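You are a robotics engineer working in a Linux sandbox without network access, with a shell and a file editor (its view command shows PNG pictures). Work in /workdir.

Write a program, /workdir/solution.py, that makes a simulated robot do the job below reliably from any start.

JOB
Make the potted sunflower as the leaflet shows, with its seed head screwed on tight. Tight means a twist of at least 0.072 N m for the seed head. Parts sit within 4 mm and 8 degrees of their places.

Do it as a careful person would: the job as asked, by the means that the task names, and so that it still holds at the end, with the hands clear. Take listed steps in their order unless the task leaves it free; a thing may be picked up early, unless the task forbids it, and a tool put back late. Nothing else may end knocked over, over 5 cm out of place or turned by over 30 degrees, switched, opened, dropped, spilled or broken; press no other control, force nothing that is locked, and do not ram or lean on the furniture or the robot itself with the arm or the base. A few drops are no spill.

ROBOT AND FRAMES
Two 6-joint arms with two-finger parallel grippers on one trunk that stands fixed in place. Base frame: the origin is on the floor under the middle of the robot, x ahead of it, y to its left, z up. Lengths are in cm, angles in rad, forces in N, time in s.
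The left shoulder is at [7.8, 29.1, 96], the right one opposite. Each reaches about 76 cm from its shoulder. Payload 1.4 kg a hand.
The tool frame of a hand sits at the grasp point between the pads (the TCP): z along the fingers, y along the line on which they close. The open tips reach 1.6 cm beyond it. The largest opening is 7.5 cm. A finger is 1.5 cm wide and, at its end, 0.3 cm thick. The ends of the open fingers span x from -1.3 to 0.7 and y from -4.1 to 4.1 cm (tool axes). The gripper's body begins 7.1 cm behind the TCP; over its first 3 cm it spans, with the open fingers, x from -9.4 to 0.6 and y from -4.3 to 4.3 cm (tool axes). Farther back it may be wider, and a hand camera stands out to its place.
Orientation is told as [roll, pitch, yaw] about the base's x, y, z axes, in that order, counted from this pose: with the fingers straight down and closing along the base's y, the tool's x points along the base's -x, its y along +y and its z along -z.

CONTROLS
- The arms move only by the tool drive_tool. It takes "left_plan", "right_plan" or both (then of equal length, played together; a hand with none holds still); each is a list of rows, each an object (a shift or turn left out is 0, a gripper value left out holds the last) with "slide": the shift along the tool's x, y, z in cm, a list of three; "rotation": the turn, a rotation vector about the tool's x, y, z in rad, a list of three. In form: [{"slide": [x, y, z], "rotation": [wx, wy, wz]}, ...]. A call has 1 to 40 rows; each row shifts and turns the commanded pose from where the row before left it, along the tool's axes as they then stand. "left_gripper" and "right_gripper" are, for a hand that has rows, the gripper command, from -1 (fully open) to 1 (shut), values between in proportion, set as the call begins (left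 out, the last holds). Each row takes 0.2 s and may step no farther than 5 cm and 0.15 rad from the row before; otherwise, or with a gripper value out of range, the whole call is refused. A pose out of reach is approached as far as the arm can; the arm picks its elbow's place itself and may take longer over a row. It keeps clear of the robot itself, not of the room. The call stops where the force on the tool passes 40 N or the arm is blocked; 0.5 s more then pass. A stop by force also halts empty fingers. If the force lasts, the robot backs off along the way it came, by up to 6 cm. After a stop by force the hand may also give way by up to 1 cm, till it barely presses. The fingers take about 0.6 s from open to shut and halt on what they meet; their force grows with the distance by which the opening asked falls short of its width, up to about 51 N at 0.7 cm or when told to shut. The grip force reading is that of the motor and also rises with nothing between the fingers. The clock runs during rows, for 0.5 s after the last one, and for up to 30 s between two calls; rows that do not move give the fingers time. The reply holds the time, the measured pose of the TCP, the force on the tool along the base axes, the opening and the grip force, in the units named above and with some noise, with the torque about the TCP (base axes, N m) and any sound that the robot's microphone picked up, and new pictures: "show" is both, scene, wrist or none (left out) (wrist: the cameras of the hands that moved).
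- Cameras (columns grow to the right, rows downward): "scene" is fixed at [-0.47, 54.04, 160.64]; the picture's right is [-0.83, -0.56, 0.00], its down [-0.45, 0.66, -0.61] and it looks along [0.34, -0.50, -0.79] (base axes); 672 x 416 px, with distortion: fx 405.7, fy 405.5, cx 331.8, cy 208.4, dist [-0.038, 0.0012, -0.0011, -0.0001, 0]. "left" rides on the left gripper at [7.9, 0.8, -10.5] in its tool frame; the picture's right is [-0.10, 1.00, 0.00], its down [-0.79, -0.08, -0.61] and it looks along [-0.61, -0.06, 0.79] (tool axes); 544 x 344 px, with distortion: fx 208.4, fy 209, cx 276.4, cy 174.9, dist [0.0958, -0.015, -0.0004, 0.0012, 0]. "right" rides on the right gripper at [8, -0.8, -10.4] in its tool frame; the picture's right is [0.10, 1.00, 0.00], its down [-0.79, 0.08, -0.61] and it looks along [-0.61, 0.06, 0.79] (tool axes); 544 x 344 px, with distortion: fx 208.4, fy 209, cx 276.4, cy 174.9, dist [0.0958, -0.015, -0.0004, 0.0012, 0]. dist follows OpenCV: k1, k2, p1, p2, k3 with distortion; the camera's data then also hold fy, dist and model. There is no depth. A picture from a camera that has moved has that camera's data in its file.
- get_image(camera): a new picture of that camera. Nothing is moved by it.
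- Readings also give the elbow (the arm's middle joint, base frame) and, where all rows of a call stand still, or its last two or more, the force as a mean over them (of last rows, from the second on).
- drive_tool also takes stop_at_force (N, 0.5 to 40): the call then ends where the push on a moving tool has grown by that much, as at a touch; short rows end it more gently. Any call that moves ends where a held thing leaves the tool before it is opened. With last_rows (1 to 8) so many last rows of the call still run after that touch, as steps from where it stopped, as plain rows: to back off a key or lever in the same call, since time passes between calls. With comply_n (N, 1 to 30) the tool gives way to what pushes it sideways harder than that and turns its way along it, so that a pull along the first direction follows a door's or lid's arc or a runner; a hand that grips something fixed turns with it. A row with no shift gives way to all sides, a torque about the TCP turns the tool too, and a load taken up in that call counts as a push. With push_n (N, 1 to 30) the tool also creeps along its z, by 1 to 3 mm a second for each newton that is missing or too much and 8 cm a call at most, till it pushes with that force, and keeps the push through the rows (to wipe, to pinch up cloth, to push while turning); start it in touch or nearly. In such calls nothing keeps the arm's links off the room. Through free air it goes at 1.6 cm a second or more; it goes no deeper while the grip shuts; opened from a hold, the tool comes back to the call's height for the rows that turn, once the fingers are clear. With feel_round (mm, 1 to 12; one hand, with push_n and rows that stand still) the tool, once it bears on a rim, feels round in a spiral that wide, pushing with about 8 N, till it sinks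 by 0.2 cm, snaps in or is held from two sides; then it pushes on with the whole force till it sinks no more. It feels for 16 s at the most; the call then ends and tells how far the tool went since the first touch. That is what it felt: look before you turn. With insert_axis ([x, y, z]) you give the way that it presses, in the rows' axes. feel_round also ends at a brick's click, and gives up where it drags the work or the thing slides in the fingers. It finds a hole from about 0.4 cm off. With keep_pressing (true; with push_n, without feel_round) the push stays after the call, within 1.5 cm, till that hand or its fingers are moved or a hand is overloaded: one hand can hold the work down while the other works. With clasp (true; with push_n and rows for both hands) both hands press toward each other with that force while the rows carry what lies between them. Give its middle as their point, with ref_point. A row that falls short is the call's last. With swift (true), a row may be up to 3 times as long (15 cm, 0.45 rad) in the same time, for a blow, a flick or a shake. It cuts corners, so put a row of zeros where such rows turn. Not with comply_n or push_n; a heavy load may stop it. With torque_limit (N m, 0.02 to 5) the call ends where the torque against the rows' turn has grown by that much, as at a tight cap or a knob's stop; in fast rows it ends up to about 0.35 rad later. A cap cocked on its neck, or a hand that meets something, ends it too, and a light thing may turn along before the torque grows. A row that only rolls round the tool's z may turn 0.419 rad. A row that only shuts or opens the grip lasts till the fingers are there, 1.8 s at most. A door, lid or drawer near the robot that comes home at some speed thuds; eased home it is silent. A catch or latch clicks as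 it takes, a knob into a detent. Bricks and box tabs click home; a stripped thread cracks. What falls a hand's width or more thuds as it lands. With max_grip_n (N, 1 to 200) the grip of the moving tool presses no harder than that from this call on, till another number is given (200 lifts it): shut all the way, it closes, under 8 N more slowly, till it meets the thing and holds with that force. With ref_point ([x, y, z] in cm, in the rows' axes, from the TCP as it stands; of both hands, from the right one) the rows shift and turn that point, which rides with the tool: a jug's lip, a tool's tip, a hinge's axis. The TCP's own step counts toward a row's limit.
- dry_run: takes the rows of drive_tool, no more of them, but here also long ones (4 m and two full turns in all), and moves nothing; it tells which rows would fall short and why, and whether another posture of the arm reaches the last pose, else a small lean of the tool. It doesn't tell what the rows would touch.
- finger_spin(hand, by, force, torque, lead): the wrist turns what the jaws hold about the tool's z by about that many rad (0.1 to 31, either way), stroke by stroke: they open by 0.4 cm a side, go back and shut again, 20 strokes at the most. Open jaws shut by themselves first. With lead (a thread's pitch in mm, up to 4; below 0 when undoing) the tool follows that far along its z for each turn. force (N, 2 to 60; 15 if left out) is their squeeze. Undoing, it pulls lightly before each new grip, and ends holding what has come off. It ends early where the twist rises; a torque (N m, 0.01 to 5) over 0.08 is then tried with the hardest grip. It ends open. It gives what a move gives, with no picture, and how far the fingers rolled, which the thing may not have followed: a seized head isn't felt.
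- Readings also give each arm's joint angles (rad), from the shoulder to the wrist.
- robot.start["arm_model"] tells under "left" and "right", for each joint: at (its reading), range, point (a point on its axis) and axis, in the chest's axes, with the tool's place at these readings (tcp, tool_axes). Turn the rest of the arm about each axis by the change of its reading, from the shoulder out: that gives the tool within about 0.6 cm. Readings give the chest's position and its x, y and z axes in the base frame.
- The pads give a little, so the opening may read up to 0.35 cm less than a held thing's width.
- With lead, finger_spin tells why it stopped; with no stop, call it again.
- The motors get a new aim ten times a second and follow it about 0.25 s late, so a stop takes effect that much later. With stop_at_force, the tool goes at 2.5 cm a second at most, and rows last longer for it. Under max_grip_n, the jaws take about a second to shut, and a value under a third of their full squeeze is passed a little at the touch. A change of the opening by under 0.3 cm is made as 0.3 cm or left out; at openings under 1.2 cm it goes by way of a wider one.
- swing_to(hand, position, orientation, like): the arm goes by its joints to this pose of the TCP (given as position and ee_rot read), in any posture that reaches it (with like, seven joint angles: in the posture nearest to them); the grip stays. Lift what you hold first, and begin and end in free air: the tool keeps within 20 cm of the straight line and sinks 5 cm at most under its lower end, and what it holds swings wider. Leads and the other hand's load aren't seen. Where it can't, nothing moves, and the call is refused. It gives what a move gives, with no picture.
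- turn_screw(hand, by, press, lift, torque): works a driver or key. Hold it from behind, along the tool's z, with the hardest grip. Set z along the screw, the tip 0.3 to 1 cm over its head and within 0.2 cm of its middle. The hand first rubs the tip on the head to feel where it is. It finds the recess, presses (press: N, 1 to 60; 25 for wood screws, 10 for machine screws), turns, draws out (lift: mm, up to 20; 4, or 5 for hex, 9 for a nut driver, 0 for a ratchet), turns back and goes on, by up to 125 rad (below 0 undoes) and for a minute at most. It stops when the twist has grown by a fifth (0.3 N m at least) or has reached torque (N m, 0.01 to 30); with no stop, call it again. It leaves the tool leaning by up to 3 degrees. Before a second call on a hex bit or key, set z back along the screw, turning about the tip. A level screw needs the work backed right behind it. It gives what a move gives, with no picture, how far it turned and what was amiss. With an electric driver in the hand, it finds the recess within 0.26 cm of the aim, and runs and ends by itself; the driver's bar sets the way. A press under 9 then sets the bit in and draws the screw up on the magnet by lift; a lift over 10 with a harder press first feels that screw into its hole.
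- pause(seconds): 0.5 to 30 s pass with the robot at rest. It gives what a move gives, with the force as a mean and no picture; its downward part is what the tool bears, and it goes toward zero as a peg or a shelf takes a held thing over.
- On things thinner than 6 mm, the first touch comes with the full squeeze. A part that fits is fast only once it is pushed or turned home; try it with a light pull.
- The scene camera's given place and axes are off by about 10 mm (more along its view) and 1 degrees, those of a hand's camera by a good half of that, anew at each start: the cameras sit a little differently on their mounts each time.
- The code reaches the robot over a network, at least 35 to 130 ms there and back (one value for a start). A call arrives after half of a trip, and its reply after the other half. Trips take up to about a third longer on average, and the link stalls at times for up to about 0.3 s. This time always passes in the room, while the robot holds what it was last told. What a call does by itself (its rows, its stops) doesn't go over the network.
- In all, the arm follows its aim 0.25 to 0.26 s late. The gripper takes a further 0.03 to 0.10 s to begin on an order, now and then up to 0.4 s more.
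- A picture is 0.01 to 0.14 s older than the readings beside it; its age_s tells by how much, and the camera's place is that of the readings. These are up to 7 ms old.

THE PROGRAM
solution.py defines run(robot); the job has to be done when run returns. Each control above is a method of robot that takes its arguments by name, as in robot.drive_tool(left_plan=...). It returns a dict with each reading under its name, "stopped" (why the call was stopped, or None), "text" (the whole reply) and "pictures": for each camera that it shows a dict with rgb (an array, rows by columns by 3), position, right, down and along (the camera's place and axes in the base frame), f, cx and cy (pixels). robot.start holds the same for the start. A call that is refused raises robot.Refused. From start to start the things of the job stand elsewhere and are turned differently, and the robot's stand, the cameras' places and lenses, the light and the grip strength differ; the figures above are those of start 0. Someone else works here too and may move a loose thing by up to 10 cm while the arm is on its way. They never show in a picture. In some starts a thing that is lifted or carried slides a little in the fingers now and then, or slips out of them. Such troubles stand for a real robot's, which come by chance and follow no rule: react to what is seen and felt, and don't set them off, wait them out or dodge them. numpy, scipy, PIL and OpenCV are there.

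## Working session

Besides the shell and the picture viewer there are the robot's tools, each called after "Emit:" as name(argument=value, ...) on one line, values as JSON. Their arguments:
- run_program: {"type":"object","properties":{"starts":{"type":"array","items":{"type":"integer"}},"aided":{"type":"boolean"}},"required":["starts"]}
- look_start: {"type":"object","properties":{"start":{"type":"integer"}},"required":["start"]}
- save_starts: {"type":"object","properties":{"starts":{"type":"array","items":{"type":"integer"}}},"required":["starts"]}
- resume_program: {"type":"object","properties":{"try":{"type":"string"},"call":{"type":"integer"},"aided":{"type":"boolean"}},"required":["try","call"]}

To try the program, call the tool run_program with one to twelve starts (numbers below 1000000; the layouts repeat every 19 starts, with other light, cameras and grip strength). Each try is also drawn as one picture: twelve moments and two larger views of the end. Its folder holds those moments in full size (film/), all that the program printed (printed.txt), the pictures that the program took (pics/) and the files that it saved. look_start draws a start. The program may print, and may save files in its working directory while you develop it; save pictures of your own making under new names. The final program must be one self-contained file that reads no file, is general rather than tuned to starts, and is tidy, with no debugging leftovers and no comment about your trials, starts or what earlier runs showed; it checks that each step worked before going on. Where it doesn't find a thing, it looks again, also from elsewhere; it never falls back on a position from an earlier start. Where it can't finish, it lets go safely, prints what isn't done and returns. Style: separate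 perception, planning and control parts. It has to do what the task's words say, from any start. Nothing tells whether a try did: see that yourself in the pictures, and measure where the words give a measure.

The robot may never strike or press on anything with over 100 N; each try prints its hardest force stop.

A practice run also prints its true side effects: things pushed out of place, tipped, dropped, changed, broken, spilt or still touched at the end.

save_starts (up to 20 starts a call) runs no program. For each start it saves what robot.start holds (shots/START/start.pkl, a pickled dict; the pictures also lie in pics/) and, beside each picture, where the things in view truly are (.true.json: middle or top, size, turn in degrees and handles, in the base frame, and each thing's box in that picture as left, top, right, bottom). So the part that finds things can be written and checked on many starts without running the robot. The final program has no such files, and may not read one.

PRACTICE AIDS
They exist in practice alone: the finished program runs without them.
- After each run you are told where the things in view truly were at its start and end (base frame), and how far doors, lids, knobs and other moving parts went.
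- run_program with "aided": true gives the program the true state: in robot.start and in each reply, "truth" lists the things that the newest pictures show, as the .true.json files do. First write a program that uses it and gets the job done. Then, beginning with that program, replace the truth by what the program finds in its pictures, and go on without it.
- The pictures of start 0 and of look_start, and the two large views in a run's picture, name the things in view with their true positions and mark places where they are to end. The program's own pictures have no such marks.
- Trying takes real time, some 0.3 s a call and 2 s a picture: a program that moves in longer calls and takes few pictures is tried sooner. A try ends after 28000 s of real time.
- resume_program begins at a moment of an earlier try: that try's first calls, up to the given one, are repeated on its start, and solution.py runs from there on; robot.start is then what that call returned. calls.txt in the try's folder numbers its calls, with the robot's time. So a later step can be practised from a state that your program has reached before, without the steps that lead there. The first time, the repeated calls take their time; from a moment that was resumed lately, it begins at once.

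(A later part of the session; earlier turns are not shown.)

```bash
cd /workdir/dev; wc -l *.py; cat build.py; cat p0_head.py; cat p2_shapes.py
```

```text
    30 base0.py
    86 base1.py
    72 base2.py
    14 build.py
    22 cal.py
    25 cal2.py
    35 cal3.py
    25 cam.py
    58 fing.py
    25 fitkin.py
    35 kin0.py
    93 lib.py
    33 old_tmp.py
    28 ortho.py
   164 p0_head.py
    37 p2_shapes.py
   177 p3_vision.py
   226 p4_scene.py
   233 p5_control.py
   232 p6_plan.py
   224 p7_job.py
    36 reg.py
    24 reg2.py
    16 reg3.py
   106 sfm.py
    76 shim.py
    59 shp.py
     6 t.py
     7 t2.py
    18 t_creep.py
    17 tile.py
    27 x_cal.py
  2266 total
"""build.py [final] [stop=N] [resume=RUN:STEP[:FIRST]] [extra=file]"""
import sys,glob,pickle,base64,zlib,os
d=os.path.dirname(os.path.abspath(__file__))
o=dict(a.split('=') if '=' in a else (a,1) for a in sys.argv[1:])
s='\n\n'.join(open(f).read().rstrip('\n')+'\n' for f in sorted(glob.glob(d+'/p[0-9]_*.py')))
if 'final' not in o:
    s+=open(d+'/shim.py').read()+'_STOP=%s\n'%o.get('stop',99); r=None
    if 'resume' in o:
        run,step,*first=o['resume'].split(':'); run=glob.glob(d+'/../runs/'+run+'*')[0]
        n,data=pickle.load(open(run+'/log.pkl','rb'))['ckpt'][int(step) if step!='end' else step]
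        r=(int(first[0] if first else step),n,base64.b64encode(zlib.compress(data)).decode()); print('resume try',os.path.basename(run),'call',n)
    s+='_RESUME=%r\n'%(r,)
    if 'extra' in o: s+=open(d+'/'+o['extra']).read()
compile(s,'solution.py','exec'); open(d+'/../solution.py','w').write(s); print(s.count('\n'),'lines')
"""Builds the potted sunflower: stem, leaf pair, calyx, large ring, small ring, seed head.

Lengths are in cm and angles in rad, in the robot's base frame.  The file's parts are geometry,
shapes, perception (pictures to poses), control (moving the arms), planning (poses that are in
reach and clear of things) and the job itself.
"""
from dataclasses import dataclass
from itertools import product

import cv2
import numpy as np
from scipy.linalg import block_diag
from scipy.spatial.transform import Rotation


class Trouble(Exception):
    """A step of the job could not be done."""


# =============================================================================== geometry

UP = np.array([0.0, 0.0, 1.0])
FINGERS_DOWN = np.diag([-1.0, 1.0, -1.0])


def length(v):
    return np.linalg.norm(v, axis=-1)


def unit(v):
    v = np.asarray(v, float)
    return v / np.maximum(length(v), 1e-12)[..., None]


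def wrap(angle, period=2 * np.pi):
    return (angle + period / 2) % period - period / 2


def level(heading):
    """The horizontal unit vector(s) with this heading."""
    return np.stack([np.cos(heading), np.sin(heading), np.zeros_like(heading)], axis=-1)


def heading_of(v):
    return np.arctan2(v[..., 1], v[..., 0])


def angle_between(a, b):
    return np.arctan2(length(np.cross(a, b)), np.sum(np.multiply(a, b), axis=-1))


def turn(vector):
    return Rotation.from_rotvec(vector).as_matrix()


def turn_vector(matrix):
    return Rotation.from_matrix(matrix.reshape(-1, 3, 3)).as_rotvec().reshape(matrix.shape[:-1])


def turn_onto(a, b):
    """The smallest rotation that takes direction a to direction b."""
    return turn(unit(np.cross(a, b)) * angle_between(a, b))


def frame(rotation=np.eye(3), origin=(0.0, 0.0, 0.0)):
    """A 4 x 4 pose from its axes and origin."""
    pose = np.eye(4)
    pose[:3, :3], pose[:3, 3] = rotation, origin
    return pose


def inverse(pose):
    return np.linalg.inv(pose)


def apply(pose, points):
    return np.asarray(points) @ np.swapaxes(pose[..., :3, :3], -1, -2) + (
        pose[..., None, :3, 3] if pose.ndim > 2 else pose[:3, 3])


def shifted(pose, shift):
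    return frame(origin=shift) @ pose


def turned_about(pose, point, rotation):
    return frame(rotation, point - rotation @ point) @ pose


def upright(point, yaw=0.0):
    return frame(turn(UP * yaw), point)


def hand_frame(point, heading, pitch, roll=0.0):
    """A tool pose whose fingers are lifted from straight down by pitch, toward heading."""
    return frame(turn(UP * heading) @ turn([0, -pitch, 0]) @ FINGERS_DOWN @ turn(UP * roll), point)


def between(a, b, step=1.0, angle_step=0.06):
    """Poses along the straight way from a to b, without a and with b."""
    swing = turn_vector(b[:3, :3] @ a[:3, :3].T)
    shift = b[:3, 3] - a[:3, 3]
    count = max(1, int(np.ceil(max(length(shift) / step, length(swing) / angle_step))))
    return np.array([frame(turn(swing * s) @ a[:3, :3], a[:3, 3] + shift * s)
                     for s in np.arange(1, count + 1) / count])


class Chain:
    """The six turning joints of one arm, as the robot's arm model gives them."""

    JOINTS = [0, 1, 3, 4, 5, 6]

    def __init__(self, start, name):
        model = start["arm_model"][name]
        chest = frame(np.transpose(start["chest axes"]), start["chest position"])
        self.rest = np.array(model["at"])[self.JOINTS]
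        self.low, self.high = np.array(model["range"])[self.JOINTS].T
        self.points = apply(chest, np.array(model["point"])[self.JOINTS])
        self.axes = unit(np.array(model["axis"])[self.JOINTS] @ chest[:3, :3].T)
        self.cross = np.cross(np.eye(3), self.axes[:, None, :])
        tool = chest @ frame(np.transpose(model["tool_axes"]), model["tcp"])
        self.tool = frame(turn(turn_vector(tool[:3, :3])), tool[:3, 3])

    def links(self, q):
        """Tool poses and the joints' points and axes for joint angles of shape (..., 6)."""
        q = np.asarray(q, float)
        pose = np.broadcast_to(np.eye(4), q.shape[:-1] + (4, 4))
        points, axes = [], []
        for j, (point, axis, cross) in enumerate(zip(self.points, self.axes, self.cross)):
            points.append(pose[..., :3, :3] @ point + pose[..., :3, 3])
            axes.append(pose[..., :3, :3] @ axis)
            angle = (q[..., j] - self.rest[j])[..., None, None]
            rotation = np.eye(3) + np.sin(angle) * cross + (1 - np.cos(angle)) * (cross @ cross)
            joint = np.zeros(pose.shape)
            joint[..., :3, :3], joint[..., :3, 3], joint[..., 3, 3] = rotation, point - rotation @ point, 1
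            pose = pose @ joint
        return pose @ self.tool, np.stack(points, -2), np.stack(axes, -2)

    def forward(self, q):
        return self.links(q)[0]

    def linearised(self, q, goal):
        """The tool's miss of goal (shift, turn) and its Jacobian."""
        pose, points, axes = self.links(q)
        tip = pose[..., :3, 3]
        swing = turn_vector(goal[..., :3, :3] @ np.swapaxes(pose[..., :3, :3], -1, -2))
        jacobian = np.concatenate([np.cross(axes, tip[..., None, :] - points), axes], -1)
        return np.concatenate([goal[..., :3, 3] - tip, swing], -1), np.swapaxes(jacobian, -1, -2)

    def solve(self, goal, seed, low, high):
        """Joint angles within low and high for poses of shape (..., 4, 4), and which arrive."""
        scale = np.array([1, 1, 1, 20, 20, 20.0])
        q = np.broadcast_to(seed, goal.shape[:-2] + (6,))
        for _ in range(40):
            miss, jacobian = self.linearised(q, goal)
            miss, jacobian = miss * scale, jacobian * scale[:, None]
            if np.all(length(miss) < 0.002):
                break
            back = np.swapaxes(jacobian, -1, -2)
            step = np.linalg.solve(back @ jacobian + 0.3 * np.eye(6), back @ miss[..., None])[..., 0]
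            step /= np.maximum(1, np.abs(step).max(-1, keepdims=True) / 0.3)
            q = np.clip(q + step, low, high)
        return q, length(miss) < 0.05


# ================================================================================= shapes
# A shape is a list of convex pieces, each given by its corner points.


def box(xs, ys, zs):
    return np.array([[x, y, z] for x in xs for y in ys for z in zs], float)


def lathed(*profile, sides=36):
    """A round piece about z from (radius, height) pairs."""
    circle = level(np.linspace(0, 2 * np.pi, sides, endpoint=False))
    return np.vstack([radius * circle + height * UP for radius, height in profile])


def petals(count, strand, *stations):
    """A ring of petals bent from a round strand; stations are (radius, half width, height)."""
    ball = strand * lathed((0.0, -1), (0.7, -0.7), (1, 0), (0.7, 0.7), (0.0, 1), sides=8)
    ribs = [np.vstack([ball + [radius, side * width, height] for side in (-1, 1)])
            for radius, width, height in stations]
    middle = len(ribs) // 2
    halves = [np.vstack(ribs[:middle + 1]), np.vstack(ribs[middle:])]
    return [half @ turn(UP * 2 * np.pi * k / count) for k in range(count) for half in halves]


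def fingers(opening):
    """Both fingers in the tool frame, from cross-sections (z, back x, front x, inner y, outer y)."""
    sections = ((1.6, 0.6, -0.69, 0.0, 0.27), (-0.8, 0.7, -2.8, 0.07, 0.59),
                (-3.6, 0.7, -5.0, 0.17, 1.66), (-5.6, 0.7, -9.0, 0.23, 2.6))
    ribs = [np.array([[back, inner, z], [back, outer, z], [front, inner, z], [front, inner + 0.25, z]])
            for z, back, front, inner, outer in sections]
    return [(np.vstack(pair) + [0, opening / 2, 0]) * [1, side, 1]
            for side in (1, -1) for pair in zip(ribs, ribs[1:])]


PALM = box((0.9, -9.4), (-7.0, 7.0), (-5.0, -7.0))
HAND_BODY = [box((0.6, -9.4), (-4.3, 4.3), (-6.0, -10.0)), box((-1.0, -8.0), (-3.5, 3.5), (-10.0, -25.0)),
             box((6.5, 9.5), (-2.0, 2.0), (-10.0, -13.0))]
```

```bash
cd /workdir/dev; cat p3_vision.py
```

```text
# ============================================================================= perception

# hue (degrees), saturation and brightness ranges after white balance
COLOURS = {
    "terracotta": ((4, 23), (0.27, 0.8), (0.14, 2)),
    "brown": ((0, 27), (0.2, 0.5), (0.04, 0.58)),
    "orange": ((18, 31.5), (0.63, 2), (0.15, 2)),
    "wood": ((28.5, 41), (0.3, 0.6), (0.2, 2)),
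    "yellow": ((36, 52), (0.6, 2), (0.15, 2)),
    "green": ((105, 170), (0.3, 2), (0.08, 2)),
    "dark": ((-90, 400), (-1, 0.22), (-1, 0.52)),
}


def camera_frame(picture):
    axes = np.transpose([picture["right"], picture["down"], picture["along"]])
    return frame(turn(turn_vector(axes)), picture["position"])


class View:
    """A hand camera's picture with its lens and the joint readings it was taken at."""

    def __init__(self, picture, arm):
        self.arm, self.q, self.opening = arm, arm.q.copy(), arm.opening
        self.focal = np.array([picture["f"], picture.get("fy", picture["f"])])
        self.centre = np.array([picture["cx"], picture["cy"]])
        self.distortion = np.array(picture.get("dist", np.zeros(5)), float)
        rgb = np.asarray(picture["rgb"], np.float32) / 255
        top = rgb.max(-1)
        grey = rgb[(top - rgb.min(-1) < 0.2 * top) & (top > 0.1) & (top < 0.95)].mean(0)
        self.rgb = cv2.GaussianBlur(rgb * (grey[1] / grey), (0, 0), 0.6)
        self.hidden = np.zeros(top.shape, np.uint8)
        self.shares = {}

    @property
    def camera(self):
        return self.arm.camera_at(self.q)

    def share(self, colour):
        """How well each pixel has this colour, from 0 to 1."""
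        if colour not in self.shares:
            hsv = cv2.cvtColor(cv2.GaussianBlur(self.rgb, (0, 0), 0.6), cv2.COLOR_RGB2HSV)
            hsv[..., 0] = (hsv[..., 0] + 30) % 360 - 30
            low, high = np.float32(COLOURS[colour]).T
            inside = np.minimum(hsv - low, high - hsv) / np.float32([3, 0.08, 0.06])
            self.shares[colour] = np.clip(inside.min(-1) + 0.5, 0, 1)
        return self.shares[colour]

    def pixels(self, points):
        """Where points in the camera's frame show."""
        flat = points[..., :2] / np.maximum(points[..., 2:], 0.2)
        k1, k2, p1, p2, k3 = self.distortion
        x, y = np.moveaxis(np.clip(flat, -2, 2), -1, 0)
        rr = np.minimum(x * x + y * y, 3.0)
        skew = np.stack([2 * p1 * x * y + p2 * (rr + 2 * x * x), p1 * (rr + 2 * y * y) + 2 * p2 * x * y], -1)
        return (flat * (1 + rr * (k1 + rr * (k2 + rr * k3)))[..., None] + skew) * self.focal + self.centre

    def pixels_of(self, points):
        """Where points in the base frame show."""
        return self.pixels(apply(inverse(self.camera), points))

    def prominence(self, point):
        """How large a thing at this point would show; 0 where it is hidden or out of the picture."""
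        local = apply(inverse(self.camera), point + 2 * np.vstack([np.eye(3), -np.eye(3)]))
        shows = (self.sample(self.hidden, self.pixels(local), 255) < 128) & (local[:, 2] > 1)
        return np.mean(shows / length(local))

    @staticmethod
    def sample(image, pixels, outside=0.0):
        spots = np.float32(pixels).reshape(len(pixels), -1, 2)
        values = cv2.remap(image, spots, None, cv2.INTER_LINEAR, borderValue=(outside,) * 3)
        return values.reshape(pixels.shape[:-1] + image.shape[2:])

    def rims(self, placement, pieces, spacing=2.5):
        """For each convex piece: points round its outline, their pixels and outward normals."""
        for piece in pieces:
            local = apply(placement, piece)
            if local[:, 2].min() < 0.5:
                continue
            flat = local[:, :2] / local[:, 2:] * self.focal
            order = cv2.convexHull(np.float32(flat), returnPoints=False)[:, 0]
            order = np.r_[order, order[0]]
            sides = np.diff(flat[order], axis=0)
            along = np.r_[0, np.cumsum(length(sides))]
            at = np.linspace(0, along[-1], int(np.clip(along[-1] / spacing, 8, 250)) + 1)
            at = (at[1:] + at[:-1]) / 2
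            points = np.transpose([np.interp(at, along, axis) for axis in piece[order].T])
            normals = unit(sides[np.searchsorted(along, at) - 1]) @ [[0, -1], [1, 0]]
            yield points, self.pixels(apply(placement, points)), normals

    def cover(self, placement, pieces):
        """The pixels that convex pieces cover."""
        mask = np.zeros_like(self.hidden)
        for _, pixels, _ in self.rims(placement, pieces):
            cv2.fillPoly(mask, [np.int32(np.clip(pixels, -9999, 9999) * 8)], 255, shift=3)
        return mask

    def hide(self, placement, pieces):
        self.hidden = self.hidden | cv2.dilate(self.cover(placement, pieces), np.ones((5, 5), np.uint8))

    def outline(self, placement, pieces):
        """Points, pixels and normals along what can be seen of the pieces' joint outline."""
        rims = list(self.rims(placement, pieces))
        if not rims:
            return np.zeros((0, 3)), np.zeros((0, 2)), np.zeros((0, 2))
        points, pixels, normals = map(np.vstack, zip(*rims))
        covered = self.sample(self.cover(placement, pieces), pixels + 2.5 * normals, 255)
        free = (covered < 64) & (self.sample(self.hidden, pixels, 255) < 64)
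        return points[free], pixels[free], normals[free]

    def edges(self, pixels, normals, reach, colour, kind):
        """How far along each normal the best edge of this kind lies, and how clear it is."""
        steps = np.arange(-reach - 2.5, reach + 2.6, 0.5)
        spots = pixels[:, None] + steps[:, None] * normals[:, None]
        rgb, share = self.sample(self.rgb, spots), self.sample(self.share(colour), spots)
        blocked = self.sample(self.hidden, spots, 255) > 128
        change, within, beyond = rgb[:, 3:-7] - rgb[:, 7:-3], share[:, :-10], share[:, 10:]
        strength, match = {
            "outline": (length(change), within * (1 - beyond)),
            "lighter": (np.maximum(change.sum(-1), 0) / 1.7, within),
            "darker": (np.maximum(-change.sum(-1), 0) / 1.7, np.maximum(within, beyond)),
            "any": (length(change), 1 - within),
        }[kind]
        steps, match = steps[5:-5], match * ~(blocked[:, :-10] | blocked[:, 10:])
        before, middle, after = strength[:, :-2], strength[:, 1:-1], strength[:, 2:]
        score = np.minimum(middle, 0.15) * match[:, 1:-1] * ((middle >= before) & (middle > after))
        best = np.arange(len(pixels)), np.argmax(score / (1 + (steps[1:-1] / reach) ** 2), axis=1)
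        bend = np.maximum(2 * middle[best] - before[best] - after[best], 1e-6)
        offsets = steps[1:-1][best[1]] + np.clip(0.25 * (after[best] - before[best]) / bend, -0.3, 0.3)
        return offsets, np.clip(score[best] / 0.04 - 0.3, 0, 1)


@dataclass
class Contour:
    """An edge to look for: the joint outline of convex pieces."""
    pieces: list
    colour: str
    kind: str = "outline"
    worth: float = 12.0  # as how many independent half-pixel readings it counts


def least_misfit(misfit, weights, x, prior, scale, rounds=3):
    """Robust Gauss-Newton steps from x, with a zero-mean prior; gives x and its covariance."""
    for _ in range(rounds):
        errors = misfit(x)
        slopes = np.transpose([(misfit(x + 1e-5 * step) - errors) / 1e-5 for step in np.eye(len(x))])
        weighted = slopes.T * (weights / (1 + (errors / scale) ** 2))
        covariance = np.linalg.inv(weighted @ slopes + prior)
        x = x - covariance @ (weighted @ errors + prior @ x)
    return x, covariance


def fit_contours(sightings, placements, covariance, reaches, start=0.0):
    """Finds the x that lays contours on the pictures' edges.

    sightings are (view, contour) pairs, and placements(x) gives each contour's pose in its
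    camera.  Gives x, its covariance and the share of each visible contour that lies on an edge.
    """
    x, prior = start + np.zeros(len(covariance)), np.linalg.inv(covariance)
    for reach in reaches:
        matches, weights = [], []
        for (view, contour), placement in zip(sightings, placements(x)):
            points, pixels, normals = view.outline(placement, contour.pieces)
            offsets, clear = (view.edges(pixels, normals, reach, contour.colour, contour.kind)
                              if len(points) else (np.zeros(0), np.zeros(0)))
            matches.append((view, points, normals, np.sum(pixels * normals, -1) + offsets))
            weights.append(clear)

        def misfits(x):
            return [np.sum(view.pixels(apply(placement, points)) * normals, -1) - target
                    for (view, points, normals, target), placement in zip(matches, placements(x))]

        worth = [4 * clear * contour.worth / max(len(clear), 2 * contour.worth)
                 for clear, (_, contour) in zip(weights, sightings)]
        x, covariance = least_misfit(lambda x: np.concatenate(misfits(x)), np.concatenate(worth), x, prior,
                                     max(0.7, reach / 3), rounds=2)
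    return x, covariance, [clear * (np.abs(errors) < 1.3) for clear, errors in zip(weights, misfits(x))]
```

```bash
cd /workdir/dev; cat p4_scene.py
```

```text
TABLE = 75.0
BOARD_THICKNESS = 0.8
POT_HEIGHT, SOIL_HEIGHT = 8.8, 8.4
STEM_FLANGE, STEM_SHOULDER, STEM_LENGTH = 8.35, 14.4, 19.6


@dataclass(eq=False)
class Kind:
    """What a thing looks like, in its own frame: z up from the middle of its underside."""
    name: str
    contours: list
    repeats: int          # how often its look repeats round z; 0 if it is round
    levels: tuple         # heights over the table at which its colour is looked for
    radius: float = 0.0   # of the hub
    height: float = 0.0   # of the hub
    grip: float = 0.0     # height at which the fingertips belong

    @property
    def pieces(self):
        return self.contours[0].pieces


def hub_part(name, colour, radius, height, bore, count, strand, *stations):
    body = [lathed((radius, 0), (radius, height))] + petals(count, strand, *stations)
    contours = [Contour(body, colour), Contour([lathed((radius, height))], colour, "lighter", 8),
                Contour([lathed((bore, height))], colour, "darker", 4)]
    return Kind(name, contours, count, (1.4,), radius, height, 0.8 if count == 2 else 0.5)


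BOARD = Kind("board", [Contour([box((-13.44, 13.44), (-9.44, 9.44), (0, BOARD_THICKNESS))], "wood", worth=20)],
             2, (BOARD_THICKNESS,))
POT = Kind("pot", [Contour([lathed((4.27, 0), (5.3, 6.7)), lathed((5.62, 6.7), (5.72, POT_HEIGHT))],
                           "terracotta")], 0, (3, 6))
STEM = Kind("stem", [Contour([lathed((0.76, 3), (0.76, STEM_FLANGE)),
                              lathed((0.85, STEM_FLANGE - 0.15), (0.85, STEM_FLANGE)),
                              lathed((0.52, STEM_FLANGE), (0.52, STEM_SHOULDER))], "green"),
                     Contour([lathed((0.27, STEM_SHOULDER), (0.27, STEM_LENGTH))], "green", "any", 4),
                     Contour([box((-0.55, 0.55), (-0.55, 0.55), (0, 2.9))], "green", worth=8)],
            0, (5, 7, 9, 11, 13), 0.52, STEM_SHOULDER, 9.0)
POT_HOLE = Kind("hole", [Contour([box((-0.8, 0.8), (-0.8, 0.8), (SOIL_HEIGHT,))], "brown", "darker", 10),
                         POT.contours[0]], 4, ())
LEAVES = hub_part("leaf pair", "green", 1.08, 2.0, 0.59, 2, 0.22, (1.3, 0.3, 0.3), (2.3, 1.25, 0.33),
                  (3.8, 1.45, 0.6), (5.6, 1.0, 1.22), (7.05, 0, 2.0))
CALYX = hub_part("calyx", "green", 1.21, 1.2, 0.34, 6, 0.25, (1.3, 0.14, 0.25), (1.7, 0.31, 0.3),
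                 (2.15, 0.34, 0.36), (2.6, 0.26, 0.47), (2.92, 0, 0.6))
LARGE_RING = hub_part("large petal ring", "yellow", 1.32, 1.5, 0.34, 12, 0.27, (1.5, 0.2, 0.25),
                      (2.8, 0.5, 0.3), (3.9, 0.6, 0.6), (5.0, 0.48, 0.97), (5.98, 0, 1.42))
SMALL_RING = hub_part("small petal ring", "orange", 1.31, 1.5, 0.33, 10, 0.25, (1.5, 0.11, 0.25),
                      (2.2, 0.44, 0.4), (3.05, 0.54, 0.68), (3.84, 0.37, 1.08), (4.33, 0, 1.42))
SEED_HEAD = Kind("seed head", [Contour([lathed((1.87, 0), (2.02, 0.3), (2.02, 0.95), (1.75, 1.5),
                                               (1.0, 1.8), (0.3, 1.9))], "brown")], 0, (1.4,), 2.0, 1.2, 0.25)


def nudged(pose, x):
    """pose shifted by x[:3] and turned by x[3:] about its own origin, along the base axes."""
    return frame(turn(x[3:6]) @ pose[:3, :3], pose[:3, 3] + x[:3])


def doubt(shift, lift, tilt, yaw):
    """The covariance of a pose from its standard errors."""
    return np.diag(np.square([shift, shift, lift, tilt, tilt, yaw]))


@dataclass
class Sighting:
    """Where a thing was seen, how surely, and what share of its visible outline matched."""
    pose: np.ndarray
    covariance: np.ndarray
    support: float = 0.0

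    @property
    def point(self):
        return self.pose[:3, 3]

    @property
    def tilt(self):
        return angle_between(self.pose[:3, 2], UP)


def measure_together(things, views, slack, reaches=(8, 5, 3, 2)):
    """Fits the poses of things, given as {kind: rough Sighting}, to pictures.

    The first view's camera is taken as it reads; each other one may shift within the covariance slack.
    Gives the new Sightings and the cameras' poses.
    """
    sightings = [(view, contour) for view in views for kind in things for contour in kind.contours]
    owners = np.array([k for k, kind in enumerate(things) for _ in kind.contours])
    starts = [thing.pose for thing in things.values()] + [view.camera for view in views[1:]]
    first, count = views[0].camera, len(things)

    def placements(x):
        poses = np.array([nudged(pose, part) for pose, part in zip(starts, x.reshape(-1, 6))])
        return (inverse(np.array([first, *poses[count:]]))[:, None] @ poses[owners]).reshape(-1, 4, 4)

    prior = block_diag(*[thing.covariance for thing in things.values()], *[slack] * (len(views) - 1))
    x, covariance, matched = fit_contours(sightings, placements, prior, reaches)
    found = {}
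    for k, kind in enumerate(things):
        outline = np.concatenate(matched[np.argmax(owners == k)::len(owners)])
        part = slice(6 * k, 6 * k + 6)
        found[kind] = Sighting(nudged(starts[k], x[part]), covariance[part, part],
                               outline.sum() / max(len(outline), 25))
    return found, [first] + [nudged(*pair) for pair in zip(starts[count:], x.reshape(-1, 6)[count:])]


def measure(kind, views, guess, covariance, reaches=(8, 5, 3, 2)):
    """Fits one thing's pose to pictures, starting from a guess with this covariance."""
    return measure_together({kind: Sighting(guess, covariance)}, views, doubt(0.15, 0.1, 0.003, 0.003),
                            reaches)[0][kind]


def candidates(kind, views, count, cell=0.3):
    """The likeliest upright poses of a thing, from a map of its colour over the table."""
    xs, ys = np.arange(10, 78, cell), np.arange(-62, 62, cell)
    evidence = 0
    for height in kind.levels:
        points = np.stack(np.meshgrid(xs, ys, TABLE + height), -1)[:, :, 0]
        votes, weights = 0, 1e-6
        for view in views:
            local = apply(inverse(view.camera), points)
            pixels = view.pixels(local)
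            weight = (view.sample(view.hidden, pixels, 255) < 128) * (local[..., 2] > 3) / length(local) ** 3
            votes = votes + weight * view.sample(view.share(kind.contours[0].colour), pixels)
            weights = weights + weight
        evidence = evidence + np.float32(votes / weights) / len(kind.levels)
    half = int((max(length(piece[:, :2]).max() for piece in kind.pieces) + 2) / cell)
    yaws = np.arange(0, 2 * np.pi / kind.repeats, 0.11) if kind.repeats else [0.0]
    scores = []
    for yaw in yaws:
        inside = np.zeros((2 * half + 1,) * 2, np.uint8)
        for piece in kind.pieces:
            corners = np.int32(np.round(apply(upright(0.0, yaw), piece)[:, :2] / cell + half))
            cv2.fillConvexPoly(inside, cv2.convexHull(corners), 1)
        gap = cv2.distanceTransform(1 - inside, cv2.DIST_L2, 3) * cell
        border = (gap > 0.3) & (gap < 2)
        scores.append(cv2.filter2D(evidence, -1, np.float32(inside / inside.sum() - border / border.sum())))
    best, score = np.argmax(scores, 0), np.max(scores, 0)
    poses = []
    while len(poses) < count and score.max() > 0.12:
        row, column = np.unravel_index(np.argmax(score), score.shape)
        poses.append(upright([xs[column], ys[row], TABLE], yaws[best[row, column]]))
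        cv2.circle(score, (int(column), int(row)), half + 3, 0.0, -1)
    return poses


def search(kind, views):
    """Looks for a loose thing all over the table; gives its best Sighting, or None."""
    standing = kind in (POT, STEM)
    lift = 0.0 if kind is POT else BOARD_THICKNESS
    covariance = doubt(1, 0.15, 0.01, 0.01) if standing else doubt(1, 0.5, 0.2, 0.1)
    found = []
    for pose in candidates(kind, views, 3):
        near = sorted(views, key=lambda view: -view.prominence(pose[:3, 3] + UP * np.mean(kind.levels)))[:4]
        found.append(measure(kind, near, shifted(pose, UP * lift), covariance))
    found = [sighting for sighting in found if sighting.support > 0.45]
    return max(found, key=lambda sighting: sighting.support, default=None)


def calibrate_fingers(arm, views):
    """Finds where the camera really sits from the outline of the fingers in its pictures."""
    given = inverse(arm.given_mount)
    shifts = np.stack(np.meshgrid(*[np.arange(-2.4, 2.5, 0.2)] * 3), -1).reshape(-1, 3)
    score = 0
    for view in views:
        view.hidden[:] = 0
        view.hide(given, [PALM])
        points, _, normals = view.outline(given, fingers(view.opening))
        pixels, margin = view.pixels(apply(given, points[::3]) + shifts[:, None]), 3 * normals[::3]
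        dark = view.share("dark")
        score = score + np.mean(view.sample(dark, pixels - margin) * (1 - view.sample(dark, pixels + margin)), 1)
    guess = shifted(given, shifts[np.argmax(score)])
    for view in views:
        view.hidden[:] = 0
        view.hide(guess, [PALM])
    sightings = [(view, Contour(fingers(view.opening), "dark")) for view in views]
    x, _, _ = fit_contours(sightings, lambda x: [nudged(guess, x)] * len(views), doubt(0.5, 0.5, 0.008, 0.008),
                           (5, 3, 2, 2))
    arm.grip = nudged(guess, x)
    set_errors(arm, ARM_ERRORS[0])
    for view in views:
        view.hidden[:] = 0
        view.hide(arm.grip, fingers(view.opening) + [PALM])


# what an arm's joint offsets, camera mount and stand are off by: the usual values and their spread
ARM_ERRORS = np.array([[0, 0.008, 0.006, 0, 0, 0, 0.15, 0, -0.35, 0, -0.007, 0, 0.1, 0, -0.2, 0, -0.022],
                       [0.006, 0.009, 0.006, 0.045, 0.03, 0.05, 0.12, 0.05, 0.12, 0.003, 0.006, 0.003,
                        0.2, 0.1, 0.06, 0.0015, 0.006]])


def set_errors(arm, errors):
    """The readings hide part of the wrist's offset by a shift of the whole arm."""
    shift = errors[12:15] + [22 * errors[3], 8 * errors[4] - 3 * errors[5], 0]
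    arm.errors, arm.offsets, arm.mount = errors, errors[:6], nudged(inverse(arm.grip), errors[6:12])
    arm.stand = shifted(turned_about(np.eye(4), arm.base, turn([*errors[15:], 0])), shift)


def calibrate_arms(arms, views):
    """Finds the arms' errors that make all pictures agree on the two boards and the pot.

    Gives the boards' poses, or None if they and the pot were not clearly seen.
    """
    poses = candidates(BOARD, views, 2) + candidates(POT, views, 1)
    if len(poses) < 3:
        return None
    kinds, (usual, spread) = (BOARD, BOARD, POT), ARM_ERRORS
    joints = [np.array([view.q for view in views if view.arm is arm]) for arm in arms]
    views = [view for arm in arms for view in views if view.arm is arm]

    def unpack(x):
        for arm, part in zip(arms, x[9:].reshape(2, -1)):
            set_errors(arm, usual + part)
        return np.array([nudged(pose, np.r_[dx, dy, 0, 0, 0, yaw])
                         for pose, (dx, dy, yaw) in zip(poses, x[:9].reshape(3, 3))])

    def placements(x):
        things = unpack(x)
        cameras = np.vstack([arm.camera_at(q) for arm, q in zip(arms, joints)])
        return (inverse(cameras)[:, None] @ things).reshape(-1, 4, 4)

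    start = np.r_[np.zeros(9), np.concatenate([arm.errors - usual for arm in arms])]
    x, _, matched = fit_contours([(view, kind.contours[0]) for view in views for kind in kinds], placements,
                                 np.diag(np.square([4, 4, 0.15] * 3 + [*spread] * 2)),
                                 (30, 22, 15, 10, 6, 4, 3, 2), start)
    things = unpack(x)
    return things[:2] if min(np.concatenate(matched[k::3]).mean() for k in range(3)) > 0.45 else None
```

```bash
cd /workdir/dev; cat p5_control.py
```

```text
# ================================================================================ control

FULL_OPENING = 7.5
DEAD_BAND = np.array([0.008, 0.018, 0.015, 0.012, 0.01, 0.01])    # friction lag of each joint
PLAY = np.array([0.0025, 0.0, 0.0, 0.0, 0.001, 0.001])             # half the slack of each gear
SAG = np.array([0.0, 0.005, 0.0, 0.018, 0.018, 0.0]) / 30          # bend for each cm of lever
JOINT_MARGIN = np.array([0.05, 0.05, 0.25, 0.045, 0.05, 0.05])
SHOULDER, WRIST = 1, [3, 4]


class Slipped(Trouble):
    """What a hand held has left its fingers."""


class Arm:
    """One arm: its readings, its calibration and the aim that its motors were last given."""

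    def __init__(self, start, name):
        self.name = name
        self.side = 1 if name == "left" else -1
        self.chain = Chain(start, name)
        self.base = self.chain.points[0]
        self.way = np.zeros(6)           # the way each joint was last driven
        self.read(start)
        self.aim = self.q.copy()
        self.bias = np.zeros(6)          # aim minus angle, friction aside
        self.stand = np.eye(4)           # where the arm truly stands, from where it should
        self.offsets = np.zeros(6)       # true joint angles minus their readings
        self.given_mount = inverse(self.chain.forward(self.q)) @ camera_frame(start["pictures"][name])
        self.mount = self.given_mount    # the camera, from the end of the chain
        self.grip = inverse(self.mount)  # the point between the pads, from the camera
        self.drift = np.eye(4)           # what the other arm's pictures add to this one's place
        self.held_width = None

    def read(self, reply):
        """Takes in a reply; the finely read tool pose sharpens the rounded joint angles."""
        q = np.array(reply[self.name + "_joint angles"])[Chain.JOINTS]
        axes = Rotation.from_euler("xyz", reply[self.name + "_ee_rot"]).as_matrix() @ FINGERS_DOWN
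        miss, jacobian = self.chain.linearised(q, frame(axes, reply[self.name + "_position"]))
        weight = np.array([100, 100, 100, 2000, 2000, 2000.0])
        system = np.vstack([jacobian * weight[:, None], 1000 * np.eye(6)])
        self.q = q + np.linalg.lstsq(system, np.r_[miss * weight, np.zeros(6)], rcond=None)[0] - self.way * PLAY
        self.opening = reply[self.name + "_grip_width"]
        self.force = np.array(reply.get(self.name + "_mean force", reply[self.name + "_ft_force"]))
        self.moment = np.array(reply[self.name + "_moment"])

    def unread_turn(self, q):
        """How far the joints stand beyond their readings: offsets, and the bend under the hand's weight."""
        tool, points, axes = self.chain.links(q)
        levers = (tool @ [-4, 0, -9, 1])[..., None, :3] - points
        return self.offsets + SAG * np.sum(np.cross(UP, levers) * axes, -1)

    def camera_at(self, q):
        return self.drift @ self.stand @ self.chain.forward(q + self.unread_turn(q)) @ self.mount

    def pivots_at(self, q):
        return apply(self.stand, self.chain.links(q + self.offsets)[1])

    def levers(self, point):
        """How fast each joint moves a point that the hand carries."""
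        return np.cross(self.chain.links(self.q + self.offsets)[2], point - self.pivots_at(self.q))

    def pose_at(self, q):
        return self.camera_at(q) @ self.grip

    @property
    def pose(self):
        return self.pose_at(self.q)

    def heading_to(self, point):
        return heading_of(np.asarray(point) - self.base)

    def solve(self, poses, seed=None):
        """Joint readings that put the fingers at these poses, and which poses are in reach."""
        goal = inverse(self.drift @ self.stand) @ poses @ inverse(self.mount @ self.grip)
        seed = self.q if seed is None else seed
        shift = self.unread_turn(seed)
        q, arrived = self.chain.solve(goal, seed + shift, self.chain.low + JOINT_MARGIN + shift,
                                      self.chain.high - JOINT_MARGIN + shift)
        return q - self.unread_turn(q - shift), arrived

    def joints_for(self, poses):
        q, arrived = self.solve(poses)
        if not np.all(arrived):
            raise Trouble(f"a pose is out of the {self.name} arm's reach")
        return q

    def aims_for(self, path):
        """Motor aims that lead each joint by its friction lag along a path of joint angles."""
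        aims, at, aim = [], self.q.copy(), self.aim.copy()
        for q in path:
            moves = np.abs(q - at) > np.where(np.sign(q - at) == self.way, 0.001, 0.003)
            reverses = moves & (np.sign(q - at) != self.way)
            self.way = np.where(moves, np.sign(q - at), self.way)
            if not aims and reverses.any():
                aims.append(np.where(reverses, at + 0.7 * self.way * DEAD_BAND + self.bias, aim))
            aim = np.where(moves, q + self.way * DEAD_BAND + self.bias, aim)
            at = np.where(moves, q, at)
            aims.append(aim)
        return aims

    def rows_for(self, aims):
        """drive_tool rows that take the motors' aim through these joint angles."""
        poses = self.chain.forward(np.array([self.aim, *aims]))
        self.aim = np.array(aims[-1])
        return [{"slide": step[:3, 3].tolist(), "rotation": turn_vector(step[:3, :3]).tolist()}
                for step in inverse(poses[:-1]) @ poses[1:]]

    def within_row_limits(self, aims):
        """The same aims, with more put between those that lie too far apart for one row."""
        corners = np.array([self.aim, *aims])
        poses = self.chain.forward(corners)
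        steps = inverse(poses[:-1]) @ poses[1:]
        size = np.maximum(length(steps[:, :3, 3]) / 4.6, length(turn_vector(steps[:, :3, :3])) / 0.14)
        return [a + (b - a) * k / (count + 1) for a, b, count in zip(corners, corners[1:], size.astype(int))
                for k in range(1, count + 2)]

    def learn_lag(self):
        """After a move through free air, what a joint falls short by is added to its next aim."""
        seen = np.clip(self.aim - self.q - self.way * DEAD_BAND, -0.06, 0.06)
        self.bias += np.where(self.way != 0, np.where(np.abs(seen - self.bias) > 0.012, 0.9, 0.4), 0) * (
            seen - self.bias)


class Body:
    """Sends the calls to the robot and keeps both arms up to date."""

    def __init__(self, robot):
        self.robot = robot
        self.left, self.right = Arm(robot.start, "left"), Arm(robot.start, "right")
        self.arms = (self.left, self.right)

    def other(self, arm):
        return self.right if arm is self.left else self.left

    def play(self, aims, rest=1, **options):
        """Plays lists of motor aims together, one row an aim; tells whether all rows were run."""
        aims = {arm: arm.within_row_limits(some) for arm, some in aims.items()}
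        count = max(map(len, aims.values())) + rest
        aims = {arm: some + [some[-1]] * (count - len(some)) for arm, some in aims.items()}
        for first in range(0, count, 40):
            plans = {arm.name + "_plan": arm.rows_for(some[first:first + 40]) for arm, some in aims.items()}
            reply = self.robot.drive_tool(**plans, **options)
            for arm in self.arms:
                arm.read(reply)
            cut_short = bool(reply["stopped"]) or "out of reach" in reply["text"]
            if cut_short:
                for arm in aims:
                    arm.aim, arm.way = arm.q + arm.bias, np.zeros(6)
            for arm in self.arms:
                if arm.held_width is not None and arm.opening < arm.held_width - 0.5:
                    arm.held_width = None
                    raise Slipped(f"a part slipped out of the {arm.name} hand")
            if cut_short:
                return False
        return True

    def drive(self, paths, free=True, **options):
        """Follows paths of joint angles; a move through free air also teaches the joints' lag."""
        done = self.play({arm: arm.aims_for(path) for arm, path in paths.items()}, **options)
        if done and free:
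            for arm in paths:
                arm.learn_lag()
        return done

    def travel(self, routes, speed=3.0):
        """Moves by the joints through waypoints of joint angles, easing in and out."""
        paths = {}
        for arm, route in routes.items():
            corners = np.array([arm.q, *route])
            dense = np.vstack([np.linspace(a, b, 20, endpoint=False) for a, b in zip(corners, corners[1:])]
                              + [corners[-1]])
            steps = inverse(arm.chain.forward(dense[:-1])) @ arm.chain.forward(dense[1:])
            cost = np.maximum(length(steps[:, :3, 3]), 30 * length(turn_vector(steps[:, :3, :3])))
            along = np.r_[0, np.cumsum(cost + 1e-9)]
            count = int(np.ceil(1.5 * along[-1] / speed)) + 1
            share = np.arange(1, count + 1) / count
            share -= 0.6 * np.sin(2 * np.pi * share) / (2 * np.pi)
            paths[arm] = np.transpose([np.interp(share * along[-1], along, joint) for joint in dense.T])
        return self.drive(paths)

    def slide(self, arm, goal, speed=1.0, **options):
        """Moves the fingers in a straight line to goal."""
        return self.drive({arm: arm.joints_for(between(arm.pose, goal, speed))}, **options)

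    def trim(self, arm, point, shift, within=0.05, tries=7):
        """Moves a point that the hand carries by a small level shift; gives the shift that is left.

        Only the two wrist joints move.  They stick and slip, so each try backs them off and
        lets them run up to the mark again.
        """
        carried, goal = apply(inverse(arm.pose), point), point + shift
        lead = np.zeros(6)
        for attempt in range(tries + 1):
            point = apply(arm.pose, carried)
            miss = (goal - point) * [1, 1, 0]
            if length(miss) < within * (1 + 0.15 * attempt) or attempt == tries:
                return miss
            levers = arm.levers(point)
            turns, way = np.zeros(6), np.zeros(6)
            turns[WRIST] = np.linalg.solve(levers[WRIST, :2].T, miss[:2])
            way[WRIST] = -np.sign(levers[WRIST, 2] + 1e-9) if attempt == 0 else ways
            ways, moves = way[WRIST], np.abs(turns) * length(levers) > 0.5 * within
            mark = arm.q + turns
            back = np.where(moves, mark - way * (0.012 + DEAD_BAND) + arm.bias, arm.aim)
            self.play({arm: [back, np.where(moves, mark + way * DEAD_BAND + arm.bias + lead, arm.aim)]})
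            lead += 0.4 * moves * (mark - arm.q)
            arm.way = np.where(moves, way, arm.way)

    def dip_path(self, arm, point, depth, step=0.35):
        """Joint angles that lower a carried point by the shoulder alone, and how far it drifts for each cm."""
        lever = arm.levers(point)[SHOULDER]
        turns = np.linspace(0, -depth / lever[2], int(abs(depth) / step) + 2)[1:]
        return arm.q + np.outer(turns, np.eye(6)[SHOULDER]), -lever / lever[2] * [1, 1, 0]

    def dip(self, arm, point, depth):
        """Lowers the hand along an arc that the other joints' friction keeps exact."""
        return self.drive({arm: self.dip_path(arm, point, depth)[0]}, free=False)

    def set_opening(self, openings, squeeze=200):
        commands = {arm.name + "_gripper": float(np.clip(1 - 2 * opening / FULL_OPENING, -1, 1))
                    for arm, opening in openings.items()}
        for arm in openings:
            arm.held_width = None
        self.play({arm: [arm.aim] for arm in openings}, rest=3, max_grip_n=squeeze, **commands)

    def look(self, arm):
        """A new picture, in which both hands are marked as hiding what lies behind them."""
        view = View(self.robot.get_image(camera=arm.name)["pictures"][arm.name], arm)
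        view.hide(arm.grip, fingers(arm.opening) + [PALM])
        other = self.other(arm)
        view.hide(inverse(view.camera) @ other.pose, fingers(other.opening) + HAND_BODY)
        return view
```

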